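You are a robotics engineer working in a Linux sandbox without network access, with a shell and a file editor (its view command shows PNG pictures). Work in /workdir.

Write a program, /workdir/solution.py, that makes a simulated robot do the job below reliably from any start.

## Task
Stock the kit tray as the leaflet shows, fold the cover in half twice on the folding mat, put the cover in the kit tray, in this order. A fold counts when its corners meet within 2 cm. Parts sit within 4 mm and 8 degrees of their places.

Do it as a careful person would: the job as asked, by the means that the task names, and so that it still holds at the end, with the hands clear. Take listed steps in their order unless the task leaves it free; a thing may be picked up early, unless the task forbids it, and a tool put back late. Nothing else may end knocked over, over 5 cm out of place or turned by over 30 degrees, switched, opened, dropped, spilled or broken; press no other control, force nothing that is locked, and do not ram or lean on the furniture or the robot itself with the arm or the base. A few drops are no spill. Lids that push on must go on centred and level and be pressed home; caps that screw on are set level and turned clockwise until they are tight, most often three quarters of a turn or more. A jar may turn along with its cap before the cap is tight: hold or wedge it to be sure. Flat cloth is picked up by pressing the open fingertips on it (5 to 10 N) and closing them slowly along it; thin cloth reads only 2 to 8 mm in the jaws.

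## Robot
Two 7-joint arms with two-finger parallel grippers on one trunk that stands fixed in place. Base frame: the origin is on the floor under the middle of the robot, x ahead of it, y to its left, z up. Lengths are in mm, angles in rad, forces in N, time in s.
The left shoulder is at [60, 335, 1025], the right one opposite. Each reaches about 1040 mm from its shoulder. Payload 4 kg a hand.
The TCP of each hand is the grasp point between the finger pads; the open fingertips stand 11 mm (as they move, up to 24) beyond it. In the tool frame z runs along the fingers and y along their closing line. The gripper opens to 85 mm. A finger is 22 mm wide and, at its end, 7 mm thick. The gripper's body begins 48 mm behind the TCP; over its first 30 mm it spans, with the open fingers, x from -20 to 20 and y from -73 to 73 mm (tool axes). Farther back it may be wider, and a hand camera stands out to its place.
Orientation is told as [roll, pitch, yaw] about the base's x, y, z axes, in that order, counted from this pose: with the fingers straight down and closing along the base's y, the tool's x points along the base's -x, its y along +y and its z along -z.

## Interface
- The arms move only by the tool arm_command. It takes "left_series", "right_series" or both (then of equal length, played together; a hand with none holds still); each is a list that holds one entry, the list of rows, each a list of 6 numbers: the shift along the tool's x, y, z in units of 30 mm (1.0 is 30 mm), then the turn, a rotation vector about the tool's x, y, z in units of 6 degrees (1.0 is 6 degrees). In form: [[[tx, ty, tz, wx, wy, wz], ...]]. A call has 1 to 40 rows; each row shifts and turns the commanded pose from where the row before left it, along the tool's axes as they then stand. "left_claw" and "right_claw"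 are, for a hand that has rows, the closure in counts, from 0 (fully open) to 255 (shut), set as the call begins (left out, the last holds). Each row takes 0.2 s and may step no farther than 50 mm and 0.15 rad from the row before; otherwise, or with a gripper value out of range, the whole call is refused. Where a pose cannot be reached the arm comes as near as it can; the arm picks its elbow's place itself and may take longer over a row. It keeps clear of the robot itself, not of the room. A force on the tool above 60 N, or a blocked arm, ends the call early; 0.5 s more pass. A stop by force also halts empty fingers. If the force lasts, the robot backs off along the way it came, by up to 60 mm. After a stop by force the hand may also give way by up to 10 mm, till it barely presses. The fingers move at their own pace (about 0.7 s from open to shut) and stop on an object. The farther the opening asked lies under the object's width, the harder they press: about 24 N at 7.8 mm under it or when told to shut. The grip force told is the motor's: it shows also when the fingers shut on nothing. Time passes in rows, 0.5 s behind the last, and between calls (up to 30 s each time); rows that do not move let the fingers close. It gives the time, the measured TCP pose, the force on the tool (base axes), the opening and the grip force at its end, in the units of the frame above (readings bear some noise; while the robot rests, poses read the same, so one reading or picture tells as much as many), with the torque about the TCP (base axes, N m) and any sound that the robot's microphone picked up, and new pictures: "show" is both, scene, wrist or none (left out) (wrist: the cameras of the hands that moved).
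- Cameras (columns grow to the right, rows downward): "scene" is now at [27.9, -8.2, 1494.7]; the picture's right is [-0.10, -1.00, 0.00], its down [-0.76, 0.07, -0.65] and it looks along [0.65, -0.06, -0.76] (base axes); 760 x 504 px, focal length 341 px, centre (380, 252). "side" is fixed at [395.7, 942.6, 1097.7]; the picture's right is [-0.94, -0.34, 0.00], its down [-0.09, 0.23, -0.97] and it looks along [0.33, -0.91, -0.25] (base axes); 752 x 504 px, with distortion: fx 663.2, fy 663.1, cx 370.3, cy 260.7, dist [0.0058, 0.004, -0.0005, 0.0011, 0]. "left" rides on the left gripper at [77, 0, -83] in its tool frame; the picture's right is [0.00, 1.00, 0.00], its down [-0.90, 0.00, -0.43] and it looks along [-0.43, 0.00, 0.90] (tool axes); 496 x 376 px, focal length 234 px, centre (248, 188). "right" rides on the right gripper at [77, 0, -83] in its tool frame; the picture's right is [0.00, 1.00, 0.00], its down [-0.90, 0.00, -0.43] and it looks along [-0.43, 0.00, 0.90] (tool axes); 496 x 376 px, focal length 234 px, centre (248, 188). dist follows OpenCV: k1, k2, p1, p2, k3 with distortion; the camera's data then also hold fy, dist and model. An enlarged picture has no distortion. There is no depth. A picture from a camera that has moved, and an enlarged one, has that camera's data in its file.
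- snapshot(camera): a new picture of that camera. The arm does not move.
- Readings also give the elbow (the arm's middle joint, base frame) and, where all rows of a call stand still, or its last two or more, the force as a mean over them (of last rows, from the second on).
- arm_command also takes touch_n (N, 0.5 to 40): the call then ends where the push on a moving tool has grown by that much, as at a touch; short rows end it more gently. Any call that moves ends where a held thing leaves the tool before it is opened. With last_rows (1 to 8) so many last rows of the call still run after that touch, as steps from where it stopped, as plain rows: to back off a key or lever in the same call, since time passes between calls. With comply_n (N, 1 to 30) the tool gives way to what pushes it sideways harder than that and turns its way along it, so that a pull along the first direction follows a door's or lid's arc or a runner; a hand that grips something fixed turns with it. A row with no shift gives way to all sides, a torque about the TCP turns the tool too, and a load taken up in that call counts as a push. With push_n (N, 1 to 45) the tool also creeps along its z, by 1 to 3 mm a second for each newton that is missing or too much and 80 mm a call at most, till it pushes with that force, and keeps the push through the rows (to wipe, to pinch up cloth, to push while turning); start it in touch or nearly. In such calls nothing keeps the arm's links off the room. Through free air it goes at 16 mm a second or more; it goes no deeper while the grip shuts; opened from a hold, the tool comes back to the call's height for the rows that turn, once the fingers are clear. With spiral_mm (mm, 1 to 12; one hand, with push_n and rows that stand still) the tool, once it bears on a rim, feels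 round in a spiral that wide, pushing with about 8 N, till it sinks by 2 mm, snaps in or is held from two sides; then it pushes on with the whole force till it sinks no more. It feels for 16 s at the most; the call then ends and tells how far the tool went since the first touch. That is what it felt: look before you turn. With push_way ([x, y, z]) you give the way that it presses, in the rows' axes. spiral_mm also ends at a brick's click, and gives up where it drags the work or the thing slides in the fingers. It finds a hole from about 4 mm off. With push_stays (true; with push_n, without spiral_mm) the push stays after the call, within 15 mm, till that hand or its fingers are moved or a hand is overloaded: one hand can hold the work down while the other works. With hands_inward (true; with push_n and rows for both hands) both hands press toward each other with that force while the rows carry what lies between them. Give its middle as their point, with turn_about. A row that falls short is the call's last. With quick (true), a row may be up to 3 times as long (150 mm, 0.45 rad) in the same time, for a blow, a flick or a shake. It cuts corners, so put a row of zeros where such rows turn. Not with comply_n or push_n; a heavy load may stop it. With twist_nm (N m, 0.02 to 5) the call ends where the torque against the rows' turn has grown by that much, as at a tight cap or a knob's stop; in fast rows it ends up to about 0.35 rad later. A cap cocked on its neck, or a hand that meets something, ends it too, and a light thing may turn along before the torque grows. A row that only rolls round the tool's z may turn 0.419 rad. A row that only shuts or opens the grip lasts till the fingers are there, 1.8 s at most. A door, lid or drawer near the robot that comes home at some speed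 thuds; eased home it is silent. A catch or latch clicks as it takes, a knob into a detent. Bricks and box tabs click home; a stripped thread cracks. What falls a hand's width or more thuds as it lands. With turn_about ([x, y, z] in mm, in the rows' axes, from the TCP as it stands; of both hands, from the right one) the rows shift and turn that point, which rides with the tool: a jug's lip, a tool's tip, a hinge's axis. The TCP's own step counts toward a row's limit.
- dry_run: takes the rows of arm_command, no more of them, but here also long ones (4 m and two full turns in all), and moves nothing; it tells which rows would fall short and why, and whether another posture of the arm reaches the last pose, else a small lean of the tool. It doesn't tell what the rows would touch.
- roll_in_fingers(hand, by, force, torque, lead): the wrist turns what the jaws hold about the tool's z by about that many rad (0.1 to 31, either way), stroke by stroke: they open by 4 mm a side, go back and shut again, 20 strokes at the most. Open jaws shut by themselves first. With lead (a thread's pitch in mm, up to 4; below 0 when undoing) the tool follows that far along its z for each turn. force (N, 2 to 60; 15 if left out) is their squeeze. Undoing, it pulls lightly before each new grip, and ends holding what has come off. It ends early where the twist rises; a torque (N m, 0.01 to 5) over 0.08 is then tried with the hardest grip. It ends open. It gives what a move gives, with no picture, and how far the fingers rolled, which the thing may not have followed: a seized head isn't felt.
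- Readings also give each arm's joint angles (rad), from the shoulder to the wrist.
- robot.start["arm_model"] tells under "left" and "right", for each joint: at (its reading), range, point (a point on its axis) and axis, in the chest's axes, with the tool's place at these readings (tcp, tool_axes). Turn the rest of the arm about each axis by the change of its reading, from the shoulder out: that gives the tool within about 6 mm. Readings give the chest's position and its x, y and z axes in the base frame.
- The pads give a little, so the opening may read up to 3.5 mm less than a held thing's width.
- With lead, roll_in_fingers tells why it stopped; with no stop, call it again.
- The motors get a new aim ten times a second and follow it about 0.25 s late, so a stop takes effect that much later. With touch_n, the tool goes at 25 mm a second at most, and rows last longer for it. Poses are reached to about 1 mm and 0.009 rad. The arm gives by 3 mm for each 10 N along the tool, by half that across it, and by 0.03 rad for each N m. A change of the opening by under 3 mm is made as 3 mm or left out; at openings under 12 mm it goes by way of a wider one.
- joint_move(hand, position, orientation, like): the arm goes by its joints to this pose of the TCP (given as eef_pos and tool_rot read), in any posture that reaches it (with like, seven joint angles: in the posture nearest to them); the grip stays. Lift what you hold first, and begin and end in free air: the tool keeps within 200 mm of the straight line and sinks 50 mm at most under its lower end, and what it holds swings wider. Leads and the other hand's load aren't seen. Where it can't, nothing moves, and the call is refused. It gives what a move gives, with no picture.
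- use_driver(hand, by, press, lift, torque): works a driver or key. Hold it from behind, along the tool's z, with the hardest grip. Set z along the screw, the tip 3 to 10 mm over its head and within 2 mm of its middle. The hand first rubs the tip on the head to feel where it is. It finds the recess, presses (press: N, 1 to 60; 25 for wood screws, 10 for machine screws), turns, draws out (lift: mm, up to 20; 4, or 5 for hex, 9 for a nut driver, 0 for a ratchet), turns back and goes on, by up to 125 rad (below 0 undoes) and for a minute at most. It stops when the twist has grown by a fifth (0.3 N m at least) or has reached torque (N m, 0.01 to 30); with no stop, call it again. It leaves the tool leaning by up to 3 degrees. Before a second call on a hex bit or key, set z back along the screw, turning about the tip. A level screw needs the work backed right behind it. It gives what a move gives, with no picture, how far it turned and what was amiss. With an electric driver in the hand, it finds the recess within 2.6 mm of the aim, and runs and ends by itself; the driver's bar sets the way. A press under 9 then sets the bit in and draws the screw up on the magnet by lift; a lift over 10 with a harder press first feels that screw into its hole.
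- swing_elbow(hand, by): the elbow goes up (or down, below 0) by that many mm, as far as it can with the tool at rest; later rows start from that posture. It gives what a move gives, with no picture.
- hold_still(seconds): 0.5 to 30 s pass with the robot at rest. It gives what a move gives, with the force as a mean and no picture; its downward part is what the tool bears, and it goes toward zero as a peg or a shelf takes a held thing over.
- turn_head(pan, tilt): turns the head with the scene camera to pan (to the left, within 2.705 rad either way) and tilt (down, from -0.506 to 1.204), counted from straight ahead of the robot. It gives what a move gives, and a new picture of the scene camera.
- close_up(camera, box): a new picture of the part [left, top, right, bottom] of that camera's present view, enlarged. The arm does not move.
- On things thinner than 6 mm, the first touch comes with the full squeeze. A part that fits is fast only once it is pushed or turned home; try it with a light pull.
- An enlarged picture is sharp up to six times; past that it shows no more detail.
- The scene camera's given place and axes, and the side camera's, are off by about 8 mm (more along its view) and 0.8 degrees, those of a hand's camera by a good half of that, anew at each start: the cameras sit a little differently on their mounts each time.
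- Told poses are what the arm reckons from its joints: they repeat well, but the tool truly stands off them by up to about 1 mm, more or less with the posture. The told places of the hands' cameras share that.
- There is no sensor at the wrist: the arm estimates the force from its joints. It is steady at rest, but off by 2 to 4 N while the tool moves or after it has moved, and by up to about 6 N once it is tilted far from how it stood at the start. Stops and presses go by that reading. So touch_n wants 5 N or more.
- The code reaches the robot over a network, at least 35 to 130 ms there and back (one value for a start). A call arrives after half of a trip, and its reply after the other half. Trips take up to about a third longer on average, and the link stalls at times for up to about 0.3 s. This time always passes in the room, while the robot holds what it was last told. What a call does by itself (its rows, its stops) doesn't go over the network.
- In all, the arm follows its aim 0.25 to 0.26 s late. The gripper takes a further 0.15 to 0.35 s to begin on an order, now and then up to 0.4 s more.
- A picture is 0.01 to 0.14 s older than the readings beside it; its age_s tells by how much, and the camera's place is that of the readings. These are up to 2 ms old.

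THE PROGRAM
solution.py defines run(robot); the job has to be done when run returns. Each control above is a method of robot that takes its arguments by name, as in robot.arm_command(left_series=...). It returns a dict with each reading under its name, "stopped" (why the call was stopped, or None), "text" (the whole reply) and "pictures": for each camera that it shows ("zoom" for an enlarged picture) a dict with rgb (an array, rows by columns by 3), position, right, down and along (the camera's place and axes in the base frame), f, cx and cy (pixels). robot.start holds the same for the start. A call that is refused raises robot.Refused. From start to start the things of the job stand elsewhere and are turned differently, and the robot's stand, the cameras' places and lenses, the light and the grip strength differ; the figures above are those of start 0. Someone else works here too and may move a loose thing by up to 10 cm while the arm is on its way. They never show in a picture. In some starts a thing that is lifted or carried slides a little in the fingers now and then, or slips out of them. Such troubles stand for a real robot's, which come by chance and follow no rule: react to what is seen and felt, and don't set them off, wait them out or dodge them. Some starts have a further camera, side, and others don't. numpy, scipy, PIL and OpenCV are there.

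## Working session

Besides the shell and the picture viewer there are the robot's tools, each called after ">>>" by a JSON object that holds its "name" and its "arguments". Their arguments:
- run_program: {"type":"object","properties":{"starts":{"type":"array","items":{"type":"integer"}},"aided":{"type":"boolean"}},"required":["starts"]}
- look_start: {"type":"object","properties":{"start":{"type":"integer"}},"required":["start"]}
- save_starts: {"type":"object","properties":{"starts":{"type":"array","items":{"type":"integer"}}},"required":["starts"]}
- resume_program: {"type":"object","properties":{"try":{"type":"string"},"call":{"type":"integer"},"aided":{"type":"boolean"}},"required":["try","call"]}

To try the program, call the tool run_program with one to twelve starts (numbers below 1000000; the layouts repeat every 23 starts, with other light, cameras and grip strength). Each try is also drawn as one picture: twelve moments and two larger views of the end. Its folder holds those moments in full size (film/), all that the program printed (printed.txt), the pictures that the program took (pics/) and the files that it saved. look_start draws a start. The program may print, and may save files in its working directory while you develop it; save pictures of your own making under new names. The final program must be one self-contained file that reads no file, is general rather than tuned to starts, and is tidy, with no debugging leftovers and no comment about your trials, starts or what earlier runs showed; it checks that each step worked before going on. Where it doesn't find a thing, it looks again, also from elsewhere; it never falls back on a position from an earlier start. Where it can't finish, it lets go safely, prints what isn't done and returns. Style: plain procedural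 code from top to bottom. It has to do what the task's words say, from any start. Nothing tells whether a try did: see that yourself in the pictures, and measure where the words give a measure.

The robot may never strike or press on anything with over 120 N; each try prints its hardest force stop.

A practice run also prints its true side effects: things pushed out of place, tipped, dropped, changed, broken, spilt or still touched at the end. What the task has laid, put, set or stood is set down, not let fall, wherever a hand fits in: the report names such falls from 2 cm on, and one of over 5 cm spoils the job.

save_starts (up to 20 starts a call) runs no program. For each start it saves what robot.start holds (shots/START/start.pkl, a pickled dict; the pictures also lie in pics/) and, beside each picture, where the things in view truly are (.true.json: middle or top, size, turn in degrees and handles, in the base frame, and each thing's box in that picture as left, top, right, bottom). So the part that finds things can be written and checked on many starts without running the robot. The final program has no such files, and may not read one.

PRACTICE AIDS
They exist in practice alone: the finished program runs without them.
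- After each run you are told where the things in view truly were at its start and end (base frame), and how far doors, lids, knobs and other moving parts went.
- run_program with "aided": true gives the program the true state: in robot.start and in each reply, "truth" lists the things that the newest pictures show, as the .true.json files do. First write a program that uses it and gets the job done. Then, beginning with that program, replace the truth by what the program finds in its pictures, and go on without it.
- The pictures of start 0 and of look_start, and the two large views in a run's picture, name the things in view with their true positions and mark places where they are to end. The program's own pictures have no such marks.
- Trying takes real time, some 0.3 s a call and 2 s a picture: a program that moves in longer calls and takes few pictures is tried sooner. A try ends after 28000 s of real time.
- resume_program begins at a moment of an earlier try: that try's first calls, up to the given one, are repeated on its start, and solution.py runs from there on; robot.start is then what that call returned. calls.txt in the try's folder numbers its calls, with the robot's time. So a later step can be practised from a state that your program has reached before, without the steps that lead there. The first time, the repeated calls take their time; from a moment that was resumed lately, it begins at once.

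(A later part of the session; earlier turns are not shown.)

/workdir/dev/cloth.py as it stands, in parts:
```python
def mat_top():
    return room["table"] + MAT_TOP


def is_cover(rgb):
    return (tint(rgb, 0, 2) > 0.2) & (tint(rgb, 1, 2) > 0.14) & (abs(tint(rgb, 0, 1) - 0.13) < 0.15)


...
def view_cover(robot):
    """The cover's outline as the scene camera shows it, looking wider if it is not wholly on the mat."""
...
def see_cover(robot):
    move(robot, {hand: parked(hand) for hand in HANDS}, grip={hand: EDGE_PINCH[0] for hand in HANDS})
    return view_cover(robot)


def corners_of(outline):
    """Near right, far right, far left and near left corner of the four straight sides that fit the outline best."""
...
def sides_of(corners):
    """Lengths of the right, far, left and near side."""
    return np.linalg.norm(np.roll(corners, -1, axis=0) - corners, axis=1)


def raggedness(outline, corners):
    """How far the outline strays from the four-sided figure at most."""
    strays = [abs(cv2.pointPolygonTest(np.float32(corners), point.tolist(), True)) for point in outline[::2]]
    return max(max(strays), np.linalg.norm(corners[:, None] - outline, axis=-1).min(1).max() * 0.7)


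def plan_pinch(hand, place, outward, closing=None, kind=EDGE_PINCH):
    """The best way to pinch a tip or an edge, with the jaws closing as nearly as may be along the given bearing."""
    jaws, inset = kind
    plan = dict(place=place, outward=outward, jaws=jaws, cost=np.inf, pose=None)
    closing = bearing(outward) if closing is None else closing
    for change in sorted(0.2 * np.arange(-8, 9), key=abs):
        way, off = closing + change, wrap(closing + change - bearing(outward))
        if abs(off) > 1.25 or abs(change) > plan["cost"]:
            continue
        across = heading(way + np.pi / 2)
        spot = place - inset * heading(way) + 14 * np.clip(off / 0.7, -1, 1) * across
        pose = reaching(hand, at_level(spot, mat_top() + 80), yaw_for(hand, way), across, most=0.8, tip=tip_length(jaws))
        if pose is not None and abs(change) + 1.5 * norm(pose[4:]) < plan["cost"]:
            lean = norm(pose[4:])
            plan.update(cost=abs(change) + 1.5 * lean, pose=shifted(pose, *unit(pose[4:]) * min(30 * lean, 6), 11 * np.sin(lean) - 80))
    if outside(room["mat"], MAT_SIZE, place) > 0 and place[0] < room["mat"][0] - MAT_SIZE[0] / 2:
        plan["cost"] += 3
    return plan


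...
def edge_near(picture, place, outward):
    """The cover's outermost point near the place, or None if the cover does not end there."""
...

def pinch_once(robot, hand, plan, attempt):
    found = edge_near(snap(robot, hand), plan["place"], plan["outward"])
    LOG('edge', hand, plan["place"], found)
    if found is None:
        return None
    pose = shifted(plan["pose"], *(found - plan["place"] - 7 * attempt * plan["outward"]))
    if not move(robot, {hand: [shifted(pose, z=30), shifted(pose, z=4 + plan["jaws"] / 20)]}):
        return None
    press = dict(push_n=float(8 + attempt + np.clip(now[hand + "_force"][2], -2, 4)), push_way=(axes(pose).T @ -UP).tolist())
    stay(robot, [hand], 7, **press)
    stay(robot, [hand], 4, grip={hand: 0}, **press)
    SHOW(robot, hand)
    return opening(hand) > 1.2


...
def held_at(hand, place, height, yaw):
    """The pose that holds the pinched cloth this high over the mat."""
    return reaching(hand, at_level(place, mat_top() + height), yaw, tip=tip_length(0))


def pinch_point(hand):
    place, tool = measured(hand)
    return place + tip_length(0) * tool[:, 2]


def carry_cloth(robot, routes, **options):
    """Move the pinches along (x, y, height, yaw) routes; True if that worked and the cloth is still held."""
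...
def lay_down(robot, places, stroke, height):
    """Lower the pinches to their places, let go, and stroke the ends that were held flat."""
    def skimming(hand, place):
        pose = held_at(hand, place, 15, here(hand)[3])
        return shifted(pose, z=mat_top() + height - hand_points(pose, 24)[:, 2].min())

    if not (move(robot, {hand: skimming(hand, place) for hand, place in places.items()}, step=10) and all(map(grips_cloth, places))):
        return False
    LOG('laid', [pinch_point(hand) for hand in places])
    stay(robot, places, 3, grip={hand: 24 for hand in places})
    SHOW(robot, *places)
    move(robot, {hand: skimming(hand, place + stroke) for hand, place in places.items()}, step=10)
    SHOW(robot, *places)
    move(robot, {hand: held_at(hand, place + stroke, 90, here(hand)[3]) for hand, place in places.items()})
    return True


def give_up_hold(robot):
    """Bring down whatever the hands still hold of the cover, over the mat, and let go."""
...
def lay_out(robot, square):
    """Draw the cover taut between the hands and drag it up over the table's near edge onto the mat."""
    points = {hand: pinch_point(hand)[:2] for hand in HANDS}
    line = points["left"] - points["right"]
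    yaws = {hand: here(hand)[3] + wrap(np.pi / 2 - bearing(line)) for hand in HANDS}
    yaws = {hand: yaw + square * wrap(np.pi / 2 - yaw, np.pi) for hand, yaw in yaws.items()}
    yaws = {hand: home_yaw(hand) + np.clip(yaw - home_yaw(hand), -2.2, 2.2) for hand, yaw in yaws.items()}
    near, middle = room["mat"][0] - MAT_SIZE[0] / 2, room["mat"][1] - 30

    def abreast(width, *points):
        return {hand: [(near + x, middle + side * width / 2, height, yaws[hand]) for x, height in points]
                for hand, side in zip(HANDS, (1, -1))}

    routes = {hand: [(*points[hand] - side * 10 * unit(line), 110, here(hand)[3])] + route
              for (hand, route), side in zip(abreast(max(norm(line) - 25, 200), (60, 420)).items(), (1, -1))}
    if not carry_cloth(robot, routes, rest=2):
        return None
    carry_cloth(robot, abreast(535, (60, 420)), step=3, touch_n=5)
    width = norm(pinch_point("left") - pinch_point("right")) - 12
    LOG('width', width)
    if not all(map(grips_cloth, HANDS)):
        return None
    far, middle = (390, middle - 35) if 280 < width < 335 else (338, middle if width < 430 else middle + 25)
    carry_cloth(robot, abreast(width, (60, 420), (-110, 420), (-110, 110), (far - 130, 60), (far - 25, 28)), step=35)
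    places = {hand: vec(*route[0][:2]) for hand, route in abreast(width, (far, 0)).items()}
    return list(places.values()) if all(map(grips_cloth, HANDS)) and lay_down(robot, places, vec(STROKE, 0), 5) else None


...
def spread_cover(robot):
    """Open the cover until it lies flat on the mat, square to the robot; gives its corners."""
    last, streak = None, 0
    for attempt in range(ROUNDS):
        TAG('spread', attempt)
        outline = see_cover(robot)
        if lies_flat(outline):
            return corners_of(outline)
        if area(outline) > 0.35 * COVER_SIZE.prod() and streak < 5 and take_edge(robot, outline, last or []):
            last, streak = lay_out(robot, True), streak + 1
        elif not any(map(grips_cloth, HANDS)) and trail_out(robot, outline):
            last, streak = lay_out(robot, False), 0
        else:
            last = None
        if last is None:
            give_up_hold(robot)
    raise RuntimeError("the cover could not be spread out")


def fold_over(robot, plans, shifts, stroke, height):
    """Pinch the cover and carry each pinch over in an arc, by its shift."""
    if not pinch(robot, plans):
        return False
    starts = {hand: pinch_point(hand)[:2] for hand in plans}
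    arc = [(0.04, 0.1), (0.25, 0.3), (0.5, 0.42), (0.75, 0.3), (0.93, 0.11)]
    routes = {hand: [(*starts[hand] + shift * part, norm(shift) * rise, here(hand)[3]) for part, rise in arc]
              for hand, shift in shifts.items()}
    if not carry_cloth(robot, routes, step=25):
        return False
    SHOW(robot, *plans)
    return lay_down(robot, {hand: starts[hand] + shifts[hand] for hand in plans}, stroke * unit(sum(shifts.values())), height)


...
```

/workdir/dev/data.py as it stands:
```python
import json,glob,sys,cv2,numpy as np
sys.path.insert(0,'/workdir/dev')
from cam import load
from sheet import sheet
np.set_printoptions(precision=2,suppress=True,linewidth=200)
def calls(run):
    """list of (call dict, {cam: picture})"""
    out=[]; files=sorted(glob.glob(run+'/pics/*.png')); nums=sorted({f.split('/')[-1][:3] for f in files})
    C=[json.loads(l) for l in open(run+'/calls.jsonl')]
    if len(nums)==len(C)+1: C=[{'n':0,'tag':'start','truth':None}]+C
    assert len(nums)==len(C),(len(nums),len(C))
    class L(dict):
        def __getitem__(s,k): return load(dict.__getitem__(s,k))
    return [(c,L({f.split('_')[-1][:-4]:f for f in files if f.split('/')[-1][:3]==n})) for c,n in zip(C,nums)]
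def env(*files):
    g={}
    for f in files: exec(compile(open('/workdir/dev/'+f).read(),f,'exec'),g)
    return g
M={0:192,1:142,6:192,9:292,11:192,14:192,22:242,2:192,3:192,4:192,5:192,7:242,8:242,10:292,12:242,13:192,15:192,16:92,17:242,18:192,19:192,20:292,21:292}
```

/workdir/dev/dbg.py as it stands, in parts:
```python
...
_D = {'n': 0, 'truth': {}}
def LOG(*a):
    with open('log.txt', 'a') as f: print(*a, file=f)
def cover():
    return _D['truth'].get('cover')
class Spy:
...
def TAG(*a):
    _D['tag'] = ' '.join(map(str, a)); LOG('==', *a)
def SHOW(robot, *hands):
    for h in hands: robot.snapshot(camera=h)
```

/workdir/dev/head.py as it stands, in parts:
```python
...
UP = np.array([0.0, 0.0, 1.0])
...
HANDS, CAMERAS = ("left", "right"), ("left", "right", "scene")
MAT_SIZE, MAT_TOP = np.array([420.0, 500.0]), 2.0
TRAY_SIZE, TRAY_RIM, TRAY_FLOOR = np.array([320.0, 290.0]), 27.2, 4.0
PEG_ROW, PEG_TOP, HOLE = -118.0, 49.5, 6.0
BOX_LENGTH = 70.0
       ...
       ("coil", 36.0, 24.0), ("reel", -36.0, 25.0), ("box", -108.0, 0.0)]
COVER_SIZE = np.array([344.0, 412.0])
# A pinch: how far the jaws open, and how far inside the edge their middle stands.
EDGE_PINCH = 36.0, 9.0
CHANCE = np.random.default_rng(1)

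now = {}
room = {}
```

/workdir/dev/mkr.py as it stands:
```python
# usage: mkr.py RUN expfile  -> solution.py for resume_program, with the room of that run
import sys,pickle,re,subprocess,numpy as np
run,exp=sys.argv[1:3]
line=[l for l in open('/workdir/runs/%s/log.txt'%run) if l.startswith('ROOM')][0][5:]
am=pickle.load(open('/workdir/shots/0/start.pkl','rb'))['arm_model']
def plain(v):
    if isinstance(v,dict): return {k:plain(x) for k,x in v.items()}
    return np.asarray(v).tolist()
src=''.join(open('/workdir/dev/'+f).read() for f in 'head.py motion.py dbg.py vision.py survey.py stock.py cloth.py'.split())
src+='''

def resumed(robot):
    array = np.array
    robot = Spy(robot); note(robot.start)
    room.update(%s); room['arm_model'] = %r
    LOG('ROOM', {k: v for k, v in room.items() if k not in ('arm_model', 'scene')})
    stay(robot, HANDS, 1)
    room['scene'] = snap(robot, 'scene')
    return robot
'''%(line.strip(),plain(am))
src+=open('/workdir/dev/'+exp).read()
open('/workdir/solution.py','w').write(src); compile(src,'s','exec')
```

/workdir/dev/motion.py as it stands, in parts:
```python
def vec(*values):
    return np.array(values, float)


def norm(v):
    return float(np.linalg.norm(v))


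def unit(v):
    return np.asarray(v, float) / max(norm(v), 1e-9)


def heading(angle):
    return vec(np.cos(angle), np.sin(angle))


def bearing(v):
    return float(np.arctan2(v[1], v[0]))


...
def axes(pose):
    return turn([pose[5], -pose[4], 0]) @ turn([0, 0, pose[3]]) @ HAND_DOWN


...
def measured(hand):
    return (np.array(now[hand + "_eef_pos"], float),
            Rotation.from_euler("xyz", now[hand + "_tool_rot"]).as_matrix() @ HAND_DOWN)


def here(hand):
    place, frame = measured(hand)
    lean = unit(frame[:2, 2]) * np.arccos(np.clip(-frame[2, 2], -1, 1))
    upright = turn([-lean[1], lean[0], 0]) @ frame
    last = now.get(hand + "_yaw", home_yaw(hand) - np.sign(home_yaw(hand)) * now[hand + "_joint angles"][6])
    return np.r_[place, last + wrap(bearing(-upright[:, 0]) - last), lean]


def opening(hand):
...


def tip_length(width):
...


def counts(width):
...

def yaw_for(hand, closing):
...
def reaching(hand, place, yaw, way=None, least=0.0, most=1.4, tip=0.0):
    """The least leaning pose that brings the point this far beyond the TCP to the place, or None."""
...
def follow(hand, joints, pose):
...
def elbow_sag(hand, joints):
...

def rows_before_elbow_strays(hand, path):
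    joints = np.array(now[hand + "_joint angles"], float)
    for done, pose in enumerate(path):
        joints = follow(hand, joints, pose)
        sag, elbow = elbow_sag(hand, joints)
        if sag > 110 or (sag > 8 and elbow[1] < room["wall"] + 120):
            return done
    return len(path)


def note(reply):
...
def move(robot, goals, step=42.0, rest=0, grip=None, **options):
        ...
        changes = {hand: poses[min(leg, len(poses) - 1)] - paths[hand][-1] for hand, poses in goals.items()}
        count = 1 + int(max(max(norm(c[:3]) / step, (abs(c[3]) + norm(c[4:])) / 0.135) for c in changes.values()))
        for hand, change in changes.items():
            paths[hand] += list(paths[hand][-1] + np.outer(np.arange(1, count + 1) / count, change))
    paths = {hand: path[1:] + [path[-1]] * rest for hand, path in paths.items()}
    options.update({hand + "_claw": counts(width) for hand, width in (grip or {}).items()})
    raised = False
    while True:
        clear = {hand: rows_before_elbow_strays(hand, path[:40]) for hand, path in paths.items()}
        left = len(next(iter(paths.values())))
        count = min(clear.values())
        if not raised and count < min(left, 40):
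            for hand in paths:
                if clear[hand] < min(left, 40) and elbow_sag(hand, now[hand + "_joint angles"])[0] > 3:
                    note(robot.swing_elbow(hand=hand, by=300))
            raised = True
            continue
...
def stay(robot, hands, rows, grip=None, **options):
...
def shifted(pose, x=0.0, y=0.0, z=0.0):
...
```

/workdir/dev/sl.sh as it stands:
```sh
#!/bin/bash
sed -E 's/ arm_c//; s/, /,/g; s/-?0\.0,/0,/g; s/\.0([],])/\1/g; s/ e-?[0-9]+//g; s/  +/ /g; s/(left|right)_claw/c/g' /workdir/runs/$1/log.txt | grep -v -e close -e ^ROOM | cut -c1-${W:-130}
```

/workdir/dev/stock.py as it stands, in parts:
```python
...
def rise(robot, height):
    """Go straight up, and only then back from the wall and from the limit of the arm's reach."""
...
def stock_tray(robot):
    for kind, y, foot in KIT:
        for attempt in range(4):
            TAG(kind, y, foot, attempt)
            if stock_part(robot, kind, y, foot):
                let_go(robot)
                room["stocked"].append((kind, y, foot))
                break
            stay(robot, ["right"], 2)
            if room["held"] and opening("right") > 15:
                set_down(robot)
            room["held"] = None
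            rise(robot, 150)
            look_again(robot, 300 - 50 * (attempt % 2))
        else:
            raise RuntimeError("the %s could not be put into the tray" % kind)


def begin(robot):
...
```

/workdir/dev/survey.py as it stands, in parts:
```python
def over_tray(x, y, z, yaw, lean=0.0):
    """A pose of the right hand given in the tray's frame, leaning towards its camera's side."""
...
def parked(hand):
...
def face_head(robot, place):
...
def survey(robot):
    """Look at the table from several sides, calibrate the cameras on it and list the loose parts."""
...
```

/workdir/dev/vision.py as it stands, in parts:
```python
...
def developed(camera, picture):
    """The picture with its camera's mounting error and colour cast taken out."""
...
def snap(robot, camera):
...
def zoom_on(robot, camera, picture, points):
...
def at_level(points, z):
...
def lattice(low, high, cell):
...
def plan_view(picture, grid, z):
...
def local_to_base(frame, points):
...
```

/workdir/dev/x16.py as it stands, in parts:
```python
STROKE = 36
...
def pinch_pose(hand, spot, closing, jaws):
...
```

```bash
cd /workdir; cp dev/cloth.py dev/cloth_old.py; python - <<'E'
s=open('dev/cloth.py').read()
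s=s[:s.index('def fold_over')]
s=s.replace('''    press = dict(push_n=float(8 + attempt + np.clip(now[hand + "_force"][2], -2, 4)), push_way=(axes(pose).T @ -UP).tolist())
    stay(robot, [hand], 7, **press)
    stay(robot, [hand], 4, grip={hand: 0}, **press)
    SHOW(robot, hand)
    return opening(hand) > 1.2
''','''    return press_and_close(robot, hand, 8 + attempt)
''')
s=s.replace('''def pinch_once(''','''def pressing(hand, force):
    return dict(push_n=float(force + np.clip(now[hand + "_force"][2], -2, 4)), push_way=(measured(hand)[1].T @ -UP).tolist())


def press_and_close(robot, hand, force=8):
    press = pressing(hand, force)
    stay(robot, [hand], 7, **press)
    stay(robot, [hand], 4, grip={hand: 0}, **press)
    return opening(hand) > 1.2


def pinch_once(''')
s=s.replace('''    SHOW(robot, *places)
''','')
s=s.replace('''        pose = reaching(hand, at_level(spot, mat_top() + 80), yaw_for(hand, way), across, most=0.8, tip=tip_length(jaws))
        if pose is not None and abs(change) + 1.5 * norm(pose[4:]) < plan["cost"]:
            lean = norm(pose[4:])
            plan.update(cost=abs(change) + 1.5 * lean, pose=shifted(pose, *unit(pose[4:]) * min(30 * lean, 6), 11 * np.sin(lean) - 80))
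''','''        pose = pinch_pose(hand, spot, way)
        if pose is not None and abs(change) + 1.5 * norm(pose[4:]) < plan["cost"]:
            plan.update(cost=abs(change) + 1.5 * norm(pose[4:]), pose=pose)
''')
s=s.replace('''        across = heading(way + np.pi / 2)
        spot = place - inset * heading(way) + 14 * np.clip(off / 0.7, -1, 1) * across
''','''        spot = place - 9 * heading(way) + 14 * np.clip(off / 0.7, -1, 1) * heading(way + np.pi / 2)
''')
s=s.replace('''def plan_pinch(hand, place, outward, closing=None, kind=EDGE_PINCH):''','''def pinch_pose(hand, spot, closing):
    """The pose that stands both open fingertips on the mat around the spot, or None."""
    pose = reaching(hand, at_level(spot, mat_top() + 80), yaw_for(hand, closing), heading(closing + np.pi / 2), most=0.8, tip=tip_length(PINCH))
    if pose is None:
        return None
    return shifted(pose, *unit(pose[4:]) * min(30 * norm(pose[4:]), 6), 11 * np.sin(norm(pose[4:])) - 80)


def plan_pinch(hand, place, outward, closing=None):''')
s=s.replace('''    jaws, inset = kind
''','').replace('jaws=jaws, cost','cost').replace('EDGE_PINCH[0]','PINCH').replace('4 + plan["jaws"] / 20','6').replace('plan["jaws"]','PINCH')
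s=s.replace('grip={hand: PINCH for hand, plan in plans.items()}','grip={hand: PINCH for hand in plans}')
s=s.replace('vec(STROKE, 0)','vec(36, 0)').replace('range(ROUNDS)','range(9)')
open('dev/cloth.py','w').write(s)
h=open('dev/head.py').read()
h=h.replace('''COVER_SIZE = np.array([344.0, 412.0])
# A pinch: how far the jaws open, and how far inside the edge their middle stands.
EDGE_PINCH = 36.0, 9.0
''','''COVER_SIZE = np.array([348.0, 414.0])
# How far the jaws open to pinch cloth from above and to clamp it from the side, and the hand's lean for the clamp.
PINCH, CLAMP, CLAMP_LEAN = 36.0, 56.0, 1.2
''')
open('dev/head.py','w').write(h)
m=open('dev/motion.py').read()
m=m.replace('''    joints = np.array(now[hand + "_joint angles"], float)
    for done, pose in enumerate(path):
        joints = follow(hand, joints, pose)
        sag, elbow = elbow_sag(hand, joints)
        if sag > 110 or''','''    joints = np.array(now[hand + "_joint angles"], float)
    most = max(110, raised * (elbow_sag(hand, joints)[0] + 70))
    for done, pose in enumerate(path):
        joints = follow(hand, joints, pose)
        sag, elbow = elbow_sag(hand, joints)
        if sag > most or''').replace('def rows_before_elbow_strays(hand, path):','def rows_before_elbow_strays(hand, path, raised):').replace('rows_before_elbow_strays(hand, path[:40])','rows_before_elbow_strays(hand, path[:40], raised)')
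open('dev/motion.py','w').write(m)
E
cat > dev/fold.py <<'E'


def lip_pose(x, y, z, jaws):
    """The right hand pointing at the table's edge, with the end of its lower pad at this height over the table."""
    pose = vec(x, y, room["table"] + z, -np.pi / 2, CLAMP_LEAN, 0)
    pose[:3] += jaws / 2 * vec(np.cos(CLAMP_LEAN), 0, np.sin(CLAMP_LEAN)) - tip_length(jaws) * axes(pose)[:, 2]
    return pose


def come_to_edge(robot, x, y):
    route = [lip_pose(x - 20, y - 150, 120, CLAMP), lip_pose(x - 10, y, 20, CLAMP), lip_pose(x, y, -26, CLAMP)]
    return move(robot, {"right": route}, grip={"right": CLAMP}, rest=1)


def feel_edge(robot):
    """Find the table's near edge by touch."""
    near, y = room["mat"][0] - MAT_SIZE[0] / 2, room["mat"][1] - 100
    if not come_to_edge(robot, near - 60, y) or move(robot, {"right": lip_pose(near + 10, y, -26, CLAMP)}, step=4, touch_n=5):
        raise RuntimeError("the table's edge was not found")
    room["edge"] = here("right")[0] - lip_pose(0, y, -26, CLAMP)[0]
    LOG('C edge', room["edge"])
    move(robot, {"right": [lip_pose(near - 70, y, -26, CLAMP), lip_pose(near - 80, y - 50, 120, CLAMP), parked("right")]})


def middle_along(picture, place, way, length):
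    """How far along the bearing from the place the cover's middle lies; None unless it is about this long there."""
    grid = lattice((-length / 2 - 45, -8), (length / 2 + 45.1, 8.1), 0.5)
    run = grid[is_cover(plan_view(picture, local_to_base(np.r_[place, way], grid), mat_top() + 2)).mean(1) > 0.5, 0, 0]
    LOG('C along', place, round(way, 2), run[[0, -1]] if len(run) else None)
    return (run[0] + run[-1]) / 2 if len(run) and abs(run[-1] - run[0] - length) < 25 else None


def pinch_flat(robot, hand, pose):
    """Pinch up the top layer with both fingertips on the cloth."""
    for force in (8, 10):
        if not move(robot, {hand: [shifted(pose, z=30), shifted(pose, z=8)]}, grip={hand: PINCH}):
            return False
        if press_and_close(robot, hand, force):
            return True
        move(robot, {hand: shifted(here(hand), z=6)}, rest=2, grip={hand: PINCH})
    return False


def first_fold(robot, corners, depth):
    """Lift the cover by the middles of its sides, so that it hangs in halves, and draw it up over the table's edge."""
    across, ahead = unit(corners[2:].mean(0) - corners[:2].mean(0)), bearing(corners[1:3].mean(0) - corners[[0, 3]].mean(0))
    spots = {"left": corners[2:].mean(0) - 22 * across, "right": corners[:2].mean(0) + 22 * across}
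    poses = {hand: pinch_pose(hand, spot, ahead) for hand, spot in spots.items()}
    if any(pose is None for pose in poses.values()):
        return False
    move(robot, {hand: shifted(pose, z=depth / 2 - 15) for hand, pose in poses.items()}, rest=2, grip={hand: PINCH for hand in HANDS})
    for hand, side in zip(HANDS, (1, -1)):
        off = middle_along(snap(robot, hand), spots[hand] - 14 * side * across, ahead, depth)
        if off is None:
            return False
        poses[hand][:2] += off * heading(ahead)
    if not all(pinch_flat(robot, hand, pose) for hand, pose in poses.items()):
        return False
    points, yaws = {hand: pinch_point(hand)[:2] for hand in HANDS}, {hand: here(hand)[3] for hand in HANDS}
    width, high, end = norm(points["left"] - points["right"]), depth / 2 + 35, depth / 2 - 31

    def abreast(*route):
        return {hand: [(room["edge"] + x, room["mat"][1] + side * width / 2, height, yaws[hand] - ahead) for x, height in route]
                for hand, side in zip(HANDS, (1, -1))}

    if not (carry_cloth(robot, {hand: [(*points[hand], height, yaws[hand]) for height in (100, high)] for hand in HANDS}, step=20)
            and carry_cloth(robot, abreast((-51, high), (-51, 110)), step=25)
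            and carry_cloth(robot, abreast((39, 60), (end - 21, 24), (end, 12)), step=20)):
        return False
    stay(robot, HANDS, 3, grip={hand: 30 for hand in HANDS})
    carry_cloth(robot, abreast((end, 100)))
    return True


def clamp_overhang(robot, y):
    """Take both layers where they stand out over the table's edge: one finger under them, one over them."""
    x = room["edge"] - 2
    if not (come_to_edge(robot, x - 30, y)
            and move(robot, {"right": [lip_pose(x + dx, y, z, CLAMP) for dx, z in ((0, -26), (0, 9), (5, 11))]}, step=8)):
        return False
    for jaws in (40, 26, 13, 0):
        move(robot, {"right": lip_pose(x + 5, y, 11, jaws)}, grip={"right": jaws}, rest=1)
    stay(robot, ["right"], 1)
    return opening("right") > 1.6


def second_fold(robot, corners, depth, length):
    """Lift the strip by the middles of its long sides, draw it up over the table's edge and steer its fold toward the tray."""
    along = bearing(corners[2:].mean(0) - corners[:2].mean(0))
    near, far = vec(room["edge"] + 15, corners[[0, 3], 1].mean()), corners[1:3].mean(0) - vec(26, 0)
    if not move(robot, {"left": shifted(pinch_pose("left", far, along), z=length / 2 - 20)}, rest=2, grip={"left": PINCH}):
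        return False
    picture = snap(robot, "left")
    offs = [middle_along(picture, place, along, length) for place in (near, far)]
    offs.append(middle_along(picture, corners.mean(0) + vec(0, 60), along - np.pi / 2, depth))
    if None in offs:
        return False
    far = vec(corners.mean(0)[0] + offs[2] + depth / 2 - P['inset'], far[1] + offs[1] + P['left'])
    if not (clamp_overhang(robot, near[1] + offs[0] + P['right']) and pinch_flat(robot, "left", pinch_pose("left", far, along))):
        return False
    C(robot, 'gripped')
    left, right, yaw = pinch_point("left"), pinch_point("right"), here("left")[3]
    (x, y, _), half, quarter = (left + right) / 2, (left - right)[0] / 2 - P['slack'], np.pi / 2
    LOG('C', left, right)

    def carry(*route, step=15):
        goals = {"left": [], "right": []}
        for x, y, height, way, roll in route:
            goals["left"].append(held_at("left", vec(x, y) + half * heading(way), height, yaw + way))
            pose = np.r_[vec(x, y) - half * heading(way), mat_top() + height + P['up'], way - quarter - roll, 1.25 * heading(way)]
            goals["right"].append(shifted(pose, *-tip_length(0) * axes(pose)[:, 2]))
        return all(pose is not None for pose in goals["left"]) and move(robot, goals, step=step) and all(map(grips_cloth, HANDS))

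    edge, lane, high, roll = room["edge"], min(room["mat"][1] + 90, 290), length / 2 + 14, P['roll']
    goal = local_to_base(room["tray"], (BAY - 20, 0))[0] - 11
    bend = [(goal - 110 + 110 * np.sin(way), lane - 110 + 110 * np.cos(way), 14, quarter - way, roll) for way in np.linspace(0, quarter, 7)]
    if not (carry((x, y, 20, 0, 0), (x + 30, y, 120, 0, 0), (x + 40, y, high, 0, 0), step=20)
            and carry((x + 20, lane, high, quarter / 3, 0), (x - 30, lane, high, quarter * 2 / 3, 0), (edge - 52, lane, high, quarter, 0),
                      (edge - 52, lane, 70, quarter, 0), step=25) and C(robot, 'front')
            and carry((edge + 23, lane, 35, quarter, roll / 2), (edge + 83, lane, 16, quarter, roll), bend[0]) and C(robot, 'on')
            and carry(*bend[1:]) and C(robot, 'turned')
            and carry((goal, room["mat"][1] - 205, 14, 0, roll))):
        return False
    C(robot, 'laid')
    stay(robot, HANDS, 3, grip={"left": 30, "right": 14})
    poses = {hand: here(hand) for hand in HANDS}
    move(robot, {"left": [shifted(poses["left"], z=25), shifted(poses["left"], z=100)],
                 "right": [shifted(poses["right"], x=-30, z=10), shifted(poses["right"], x=-60, z=100)]}, step=12)
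    return True


def gather_edge(robot, place, outward):
    """Pin all layers with one fingertip and push their edge up against it with the other."""
    pose = pinch_pose("right", place - (PINCH / 2 - 6) * outward, bearing(outward))
    if pose is None or not move(robot, {"right": shifted(pose, z=90)}, rest=2, grip={"right": PINCH}):
        return False
    found = edge_near(snap(robot, "right"), place, outward)
    if found is None:
        return False
    pose = shifted(pose, *outward * ((found - place) @ outward))
    if not move(robot, {"right": [shifted(pose, z=30), shifted(pose, z=9)]}):
        return False
    press = pressing("right", 9)
    rows = [np.r_[axes(pose).T @ np.r_[-outward * PINCH / 8, 0] / 30, 0, 0, 0].tolist(), [0.0] * 6]
    for part in (0.75, 0.5, 0.25, 0):
        if now["right_force"][2] < press["push_n"] - 3:
            stay(robot, ["right"], 7, **press)
        note(robot.arm_command(right_series=[rows], right_claw=counts(PINCH * part), **press))
    stay(robot, ["right"], 2, **press)
    return opening("right") > 2


def stow_cover(robot, corners, length):
    """Take the folded cover by the middle of its fold and draw it, held low, over the rim into the tray's large bay."""
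    fold = corners[:2].mean(0)
    if not gather_edge(robot, fold, unit(fold - corners[2:].mean(0))):
        return False
    C(robot, 'gathered', 'right')
    rim, end, high = TRAY_SIZE[1] / 2, 2 - length / 2, P['high']
    route = [(*local_to_base(room["tray"], (BAY - 6, y)), height, room["tray"][2] - np.pi)
             for y, height in ((rim + 110, 14), (rim + 50, high), (rim - 30, high), (rim - 110, 25), (end + 20, 16), (end, 14))]
    if not carry_cloth(robot, {"right": [(*pinch_point("right")[:2], 12, here("right")[3])]}, step=15):
        return False
    for k, point in enumerate(route):
        if not carry_cloth(robot, {"right": [point]}, step=15):
            return False
        if k in (1, 2, 3, 5): C(robot, 'drag%d' % k, 't')
    stay(robot, ["right"], 3, grip={"right": 26})
    rise(robot, 150)
    return True


def is_rectangle(outline, size):
    corners = corners_of(outline)
    excess = sides_of(corners).reshape(2, 2) - size
    LOG('C quad', corners.astype(int).tolist(), excess.ravel(), 'ragged %.1f' % raggedness(outline, corners))
    return raggedness(outline, corners) < 25 and np.abs(excess).max() < 30


def fold_cover(robot):
    """Spread the cover and fold it twice; gives the packet's corners and length, or None."""
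    corners = spread_cover(robot)
    sides = sides_of(corners)
    depth, length = COVER_SIZE if sides[0] < sides[1] else COVER_SIZE[::-1]
    TAG('fold 1')
    if not first_fold(robot, corners, depth):
        return None
    outline = see_cover(robot); C(robot, 'strip')
    if not is_rectangle(outline, (depth / 2, length)):
        return None
    TAG('fold 2')
    if not second_fold(robot, corners_of(outline), depth / 2, length):
        return None
    outline = see_cover(robot); C(robot, 'packet')
    return (corners_of(outline), length / 2) if is_rectangle(outline, (depth / 2, length / 2)) else None
E
sed -i 's/^PEG_ROW, PEG_TOP, HOLE = -118.0, 49.5, 6.0/BAY, PEG_ROW, PEG_TOP, HOLE = 40.0, -118.0, 49.5, 6.0/' dev/head.py
cat >> dev/dbg.py <<'E'
P = dict(inset=26, left=0, right=-7, slack=0, up=2, roll=1.45, high=45)
def C(robot, tag, *cams):
    for c in cams:
        if c == 't': zoom_on(robot, 'scene', room['scene'], at_level([room['tray'][:2] + d for d in ((-130, -170), (-130, 400), (180, 400), (180, -170))], 742))
        else: SHOW(robot, c)
    if not cams: zoom_on(robot, 'scene', room['scene'], at_level([room['mat'][:2] + d for d in ((-300, -330), (-300, 260), (220, 260), (220, -330))], 742))
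    if not cover(): return True
    o = np.array(cover()['own_corners'])
    D = np.linalg.norm(o[:, None] - o, axis=-1)[np.triu_indices(4, 1)]
    LOG('C', tag, '#%d' % _D['n'], round(opening('left'), 1), round(opening('right'), 1), o.astype(int).tolist(), np.sort(D).astype(int).tolist())
    return True
E
sed -i "s/stock.py cloth.py'/stock.py cloth.py fold.py'/" dev/mkr.py
cat > dev/x17.py <<'E'
def run(robot):
    robot = resumed(robot)
    outline = view_cover(robot)
    feel_edge(robot)
    LOG('C', second_fold(robot, corners_of(outline), 174., 414.))
    outline = see_cover(robot); C(robot, 'packet'); is_rectangle(outline, (174, 207))
E
python dev/mkr.py 011_start7 x17.py
```

```text
(no output)
```

>>> {"name": "resume_program", "arguments": {"try": "028_start7", "call": 103, "aided": true}}

```text
start 7: the program ran to its end; ended at 194 s after 13 calls; force stops 0; side effects: none; picture: runs/030_start7/film.png
truly, at the start (base frame, mm): thread spool middle [624.0, -535.0, 773.0], turned 140.0 degrees; webbing coil middle [547.0, -82.0, 752.0], turned 168.0 degrees; piping reel middle [730.0, -52.0, 752.0], turned 36.0 degrees; webbing coil middle [549.0, -569.0, 752.0], turned 12.0 degrees; piping reel middle [559.0, -190.0, 752.0], turned 18.0 degrees; tack box middle [526.0, -433.0, 762.0], turned -82.0 degrees; cover middle [698.0, 254.0, 765.0], its own corners [[785.0, 289.0, 743.0], [751.0, 159.0, 743.0], [726.0, 219.0, 788.0], [634.0, 323.0, 743.0]], 21% lying open; kit tray top [818.0, -298.0, 744.0], turned -90.0 degrees
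truly, at the end (base frame, mm): thread spool middle [624.0, -535.0, 773.0], turned 140.0 degrees; webbing coil middle [547.0, -82.0, 752.0], turned 168.0 degrees; piping reel middle [730.0, -52.0, 752.0], turned 36.0 degrees; webbing coil middle [549.0, -569.0, 752.0], turned 12.0 degrees; piping reel middle [559.0, -190.0, 752.0], turned 18.0 degrees; tack box middle [526.0, -433.0, 762.0], turned -82.0 degrees; cover middle [556.0, 239.0, 743.0], its own corners [[479.0, 34.0, 732.0], [480.0, 447.0, 737.0], [477.0, 447.0, 737.0], [474.0, 35.0, 737.0]], 49% lying open; folding mat top [718.0, 242.0, 742.0], turned -90.0 degrees; kit tray top [818.0, -298.0, 744.0], turned -90.0 degrees; kit tray middle [778.0, -298.0, 765.0], turned -90.0 degrees
```

```bash
cd /workdir; W=170 dev/sl.sh 030_start7 | grep -E '^(==|C| !)'
```

```text
 ! stopped in row 13 (right hand): the force on the tool changed by as much as was asked; the commanded pose now lies on the row's line,as far along as the tool got
C edge 489.298721205247
C along [504.3 241.31] 1.55 [-208. 205.5]
C along [618.26 238.7 ] 1.55 [-207.5 205.5]
C along [553.52 300.01] -0.02 [-48. 92.5]
C False
C packet #13 36.5 36.5 [[479,34,732],[480,447,737],[477,447,737],[474,35,737]] [3,7,412,412,413,413]
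C quad [[459,33],[640,33],[648,443],[465,448]] [ 6.65 203.04 8.4 208.01] ragged 13.3
```

```bash
cd /workdir; python - <<'E'
s=open('dev/fold.py').read()
a=s.index('def middle_along'); b=s.index('def pinch_flat')
s=s[:a]+'''def ends_along(picture, place, way, reach):
    """Where the cover begins and ends on the line through the place, counted along its bearing."""
    grid = lattice((-reach, -8), (reach + 0.1, 8.1), 0.5)
    run = grid[is_cover(plan_view(picture, local_to_base(np.r_[place, way], grid), mat_top() + 2)).mean(1) > 0.5, 0, 0]
    LOG('C along', place, round(way, 2), run[[0, -1]] if len(run) else None)
    return run[[0, -1]] if len(run) else vec(0, 0)


def middle_along(picture, place, way, length):
    first, last = ends_along(picture, place, way, length / 2 + 45)
    return (first + last) / 2 if abs(last - first - length) < 25 else None


'''+s[b:]
s=s.replace('''    offs.append(middle_along(picture, corners.mean(0) + vec(0, 60), along - np.pi / 2, depth))
    if None in offs:
        return False
    far = vec(corners.mean(0)[0] + offs[2] + depth / 2 - P['inset'], far[1] + offs[1] + P['left'])
''','''    crease = ends_along(picture, far, 0, 60)[1]
    if None in offs or abs(crease - 26) > 20:
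        return False
    far += (crease - P['inset'], offs[1] + P['left'])
''').replace('def second_fold(robot, corners, depth, length)','def second_fold(robot, corners, length)').replace('second_fold(robot, corners_of(outline), depth / 2, length)','second_fold(robot, corners_of(outline), length)')
open('dev/fold.py','w').write(s)
E
sed -i 's/174., 414./414./' dev/x17.py; python dev/mkr.py 011_start7 x17.py
```

```text
(no output)
```

>>> {"name": "resume_program", "arguments": {"try": "028_start7", "call": 103, "aided": true}}

```text
start 7: the program ran to its end; ended at 251 s after 36 calls; force stops 0; side effects: none; picture: runs/031_start7/film.png
truly, at the start (base frame, mm): thread spool middle [624.0, -535.0, 773.0], turned 140.0 degrees; webbing coil middle [547.0, -82.0, 752.0], turned 168.0 degrees; piping reel middle [730.0, -52.0, 752.0], turned 36.0 degrees; webbing coil middle [549.0, -569.0, 752.0], turned 12.0 degrees; piping reel middle [559.0, -190.0, 752.0], turned 18.0 degrees; tack box middle [526.0, -433.0, 762.0], turned -82.0 degrees; cover middle [698.0, 254.0, 765.0], its own corners [[785.0, 289.0, 743.0], [751.0, 159.0, 743.0], [726.0, 219.0, 788.0], [634.0, 323.0, 743.0]], 21% lying open; kit tray top [818.0, -298.0, 744.0], turned -90.0 degrees
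truly, at the end (base frame, mm): thread spool middle [624.0, -535.0, 773.0], turned 140.0 degrees; webbing coil middle [547.0, -82.0, 752.0], turned 168.0 degrees; piping reel middle [730.0, -52.0, 752.0], turned 36.0 degrees; webbing coil middle [549.0, -569.0, 752.0], turned 12.0 degrees; piping reel middle [559.0, -190.0, 752.0], turned 18.0 degrees; tack box middle [526.0, -433.0, 762.0], turned -82.0 degrees; cover middle [782.0, 121.0, 746.0], its own corners [[692.0, 211.0, 745.0], [701.0, 224.0, 743.0], [696.0, 219.0, 746.0], [692.0, 213.0, 743.0]], 26% lying open; folding mat top [718.0, 242.0, 742.0], turned -90.0 degrees; kit tray top [818.0, -298.0, 744.0], turned -90.0 degrees; kit tray middle [778.0, -298.0, 765.0], turned -90.0 degrees
```

```bash
cd /workdir; W=170 dev/sl.sh 031_start7 | grep -E '^(==|C| !)'; cd dev;  python t_pick.py 4 0.8 031_start7:1-200:zl
```

```text
 ! stopped in row 13 (right hand): the force on the tool changed by as much as was asked; the commanded pose now lies on the row's line,as far along as the tool got
C edge 489.298721205247
C along [504.3 241.31] 1.55 [-208. 205.5]
C along [618.26 238.7 ] 1.55 [-207.5 205.5]
C along [618.26 238.7 ] 0 [-60. 26.]
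C gripped #20 2.1 2.5 [[478,36,738],[484,443,739],[483,440,741],[480,40,742]] [3,6,400,403,404,407]
C [619.69 236.62 744.04] [491.86 232.86 751.67]
C front #23 2.1 2.5 [[437,189,645],[431,207,627],[419,196,628],[467,180,660]] [16,25,26,34,55,59]
 ! right hand out of reach,approached as far as the arm can: row 1
C on #26 2.1 2.5 [[501,195,744],[489,205,742],[494,199,746],[500,196,742]] [2,7,8,8,14,15]
 ! right hand out of reach,approached as far as the arm can: row 1
C turned #29 2.1 2.5 [[682,347,745],[691,360,743],[686,355,746],[682,349,743]] [2,7,7,9,14,15]
C laid #31 2.1 2.5 [[692,212,745],[702,224,743],[696,218,746],[692,213,743]] [2,7,7,9,14,15]
C True
C packet #36 35.9 36.5 [[692,211,745],[701,224,743],[696,219,746],[692,213,743]] [2,7,7,9,14,15]
C quad [[695,17],[868,21],[882,225],[690,225]] [-1.24 -1.87 18.54 0.84] ragged 16.6
10
```

View /tmp/a.png

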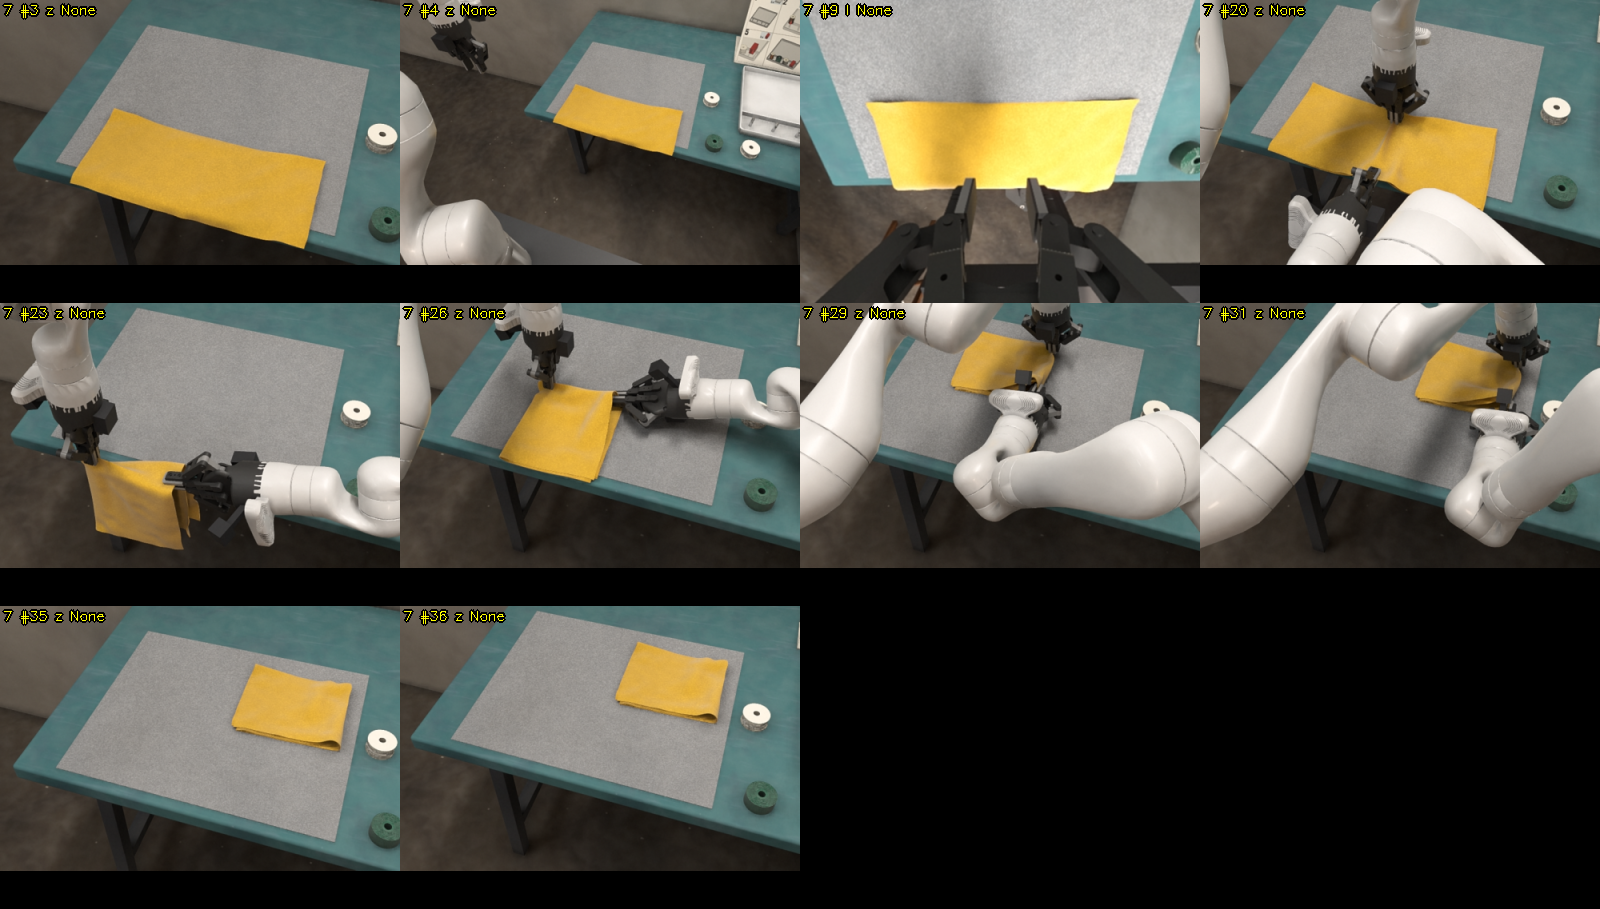

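```bash
cd /workdir; sed -i 's/for attempt in range(4):/for attempt in range(6):/' dev/stock.py; cat > dev/exp6.py <<'E'


def run(robot):
    robot = Spy(robot); begin(robot)
    k = int(abs(now['left_eef_pos'][1] * 10 + now['right_eef_pos'][2] * 10))
    P.update(right=(-3, -5)[k % 2], left=1, high=(42, 60)[k // 2 % 2])
    try:
        survey(robot)
        LOG('ROOM', {k: v for k, v in room.items() if k not in ('arm_model', 'scene')})
        LOG('C MODE', P)
        stock_tray(robot)
        TAG('edge')
        move(robot, {hand: parked(hand) for hand in HANDS})
        feel_edge(robot)
        room["scene"] = developed("scene", face_head(robot, room["mat"][:2] - vec(0, 100)))
        LOG('ROOM', {k: v for k, v in room.items() if k not in ('arm_model', 'scene')})
        packet = fold_cover(robot)
        if packet is None:
            print('fold failed'); give_up_hold(robot); return
        TAG('stow')
        if not stow_cover(robot, *packet):
            print('stow failed'); stay(robot, ['right'], 3, grip={'right': 30}); rise(robot, 150)
        move(robot, {'right': over_tray(-120, 0, 300, -np.pi, 0.3)}, rest=2, grip={'right': 85})
        C(robot, 'end', 'right')
    except RuntimeError as e:
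        print('not done', e)
E
sed -i "s/if l.startswith('ROOM')\]\[0\]/if l.startswith('ROOM')][-1]/" dev/mkr.py
dev/mk.sh dev/head.py dev/motion.py dev/dbg.py dev/vision.py dev/survey.py dev/stock.py dev/cloth.py dev/fold.py dev/exp6.py; python -m pyflakes solution.py 2>&1 | head
```

```text
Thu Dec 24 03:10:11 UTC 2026
python3.13: No module named pyflakes
```

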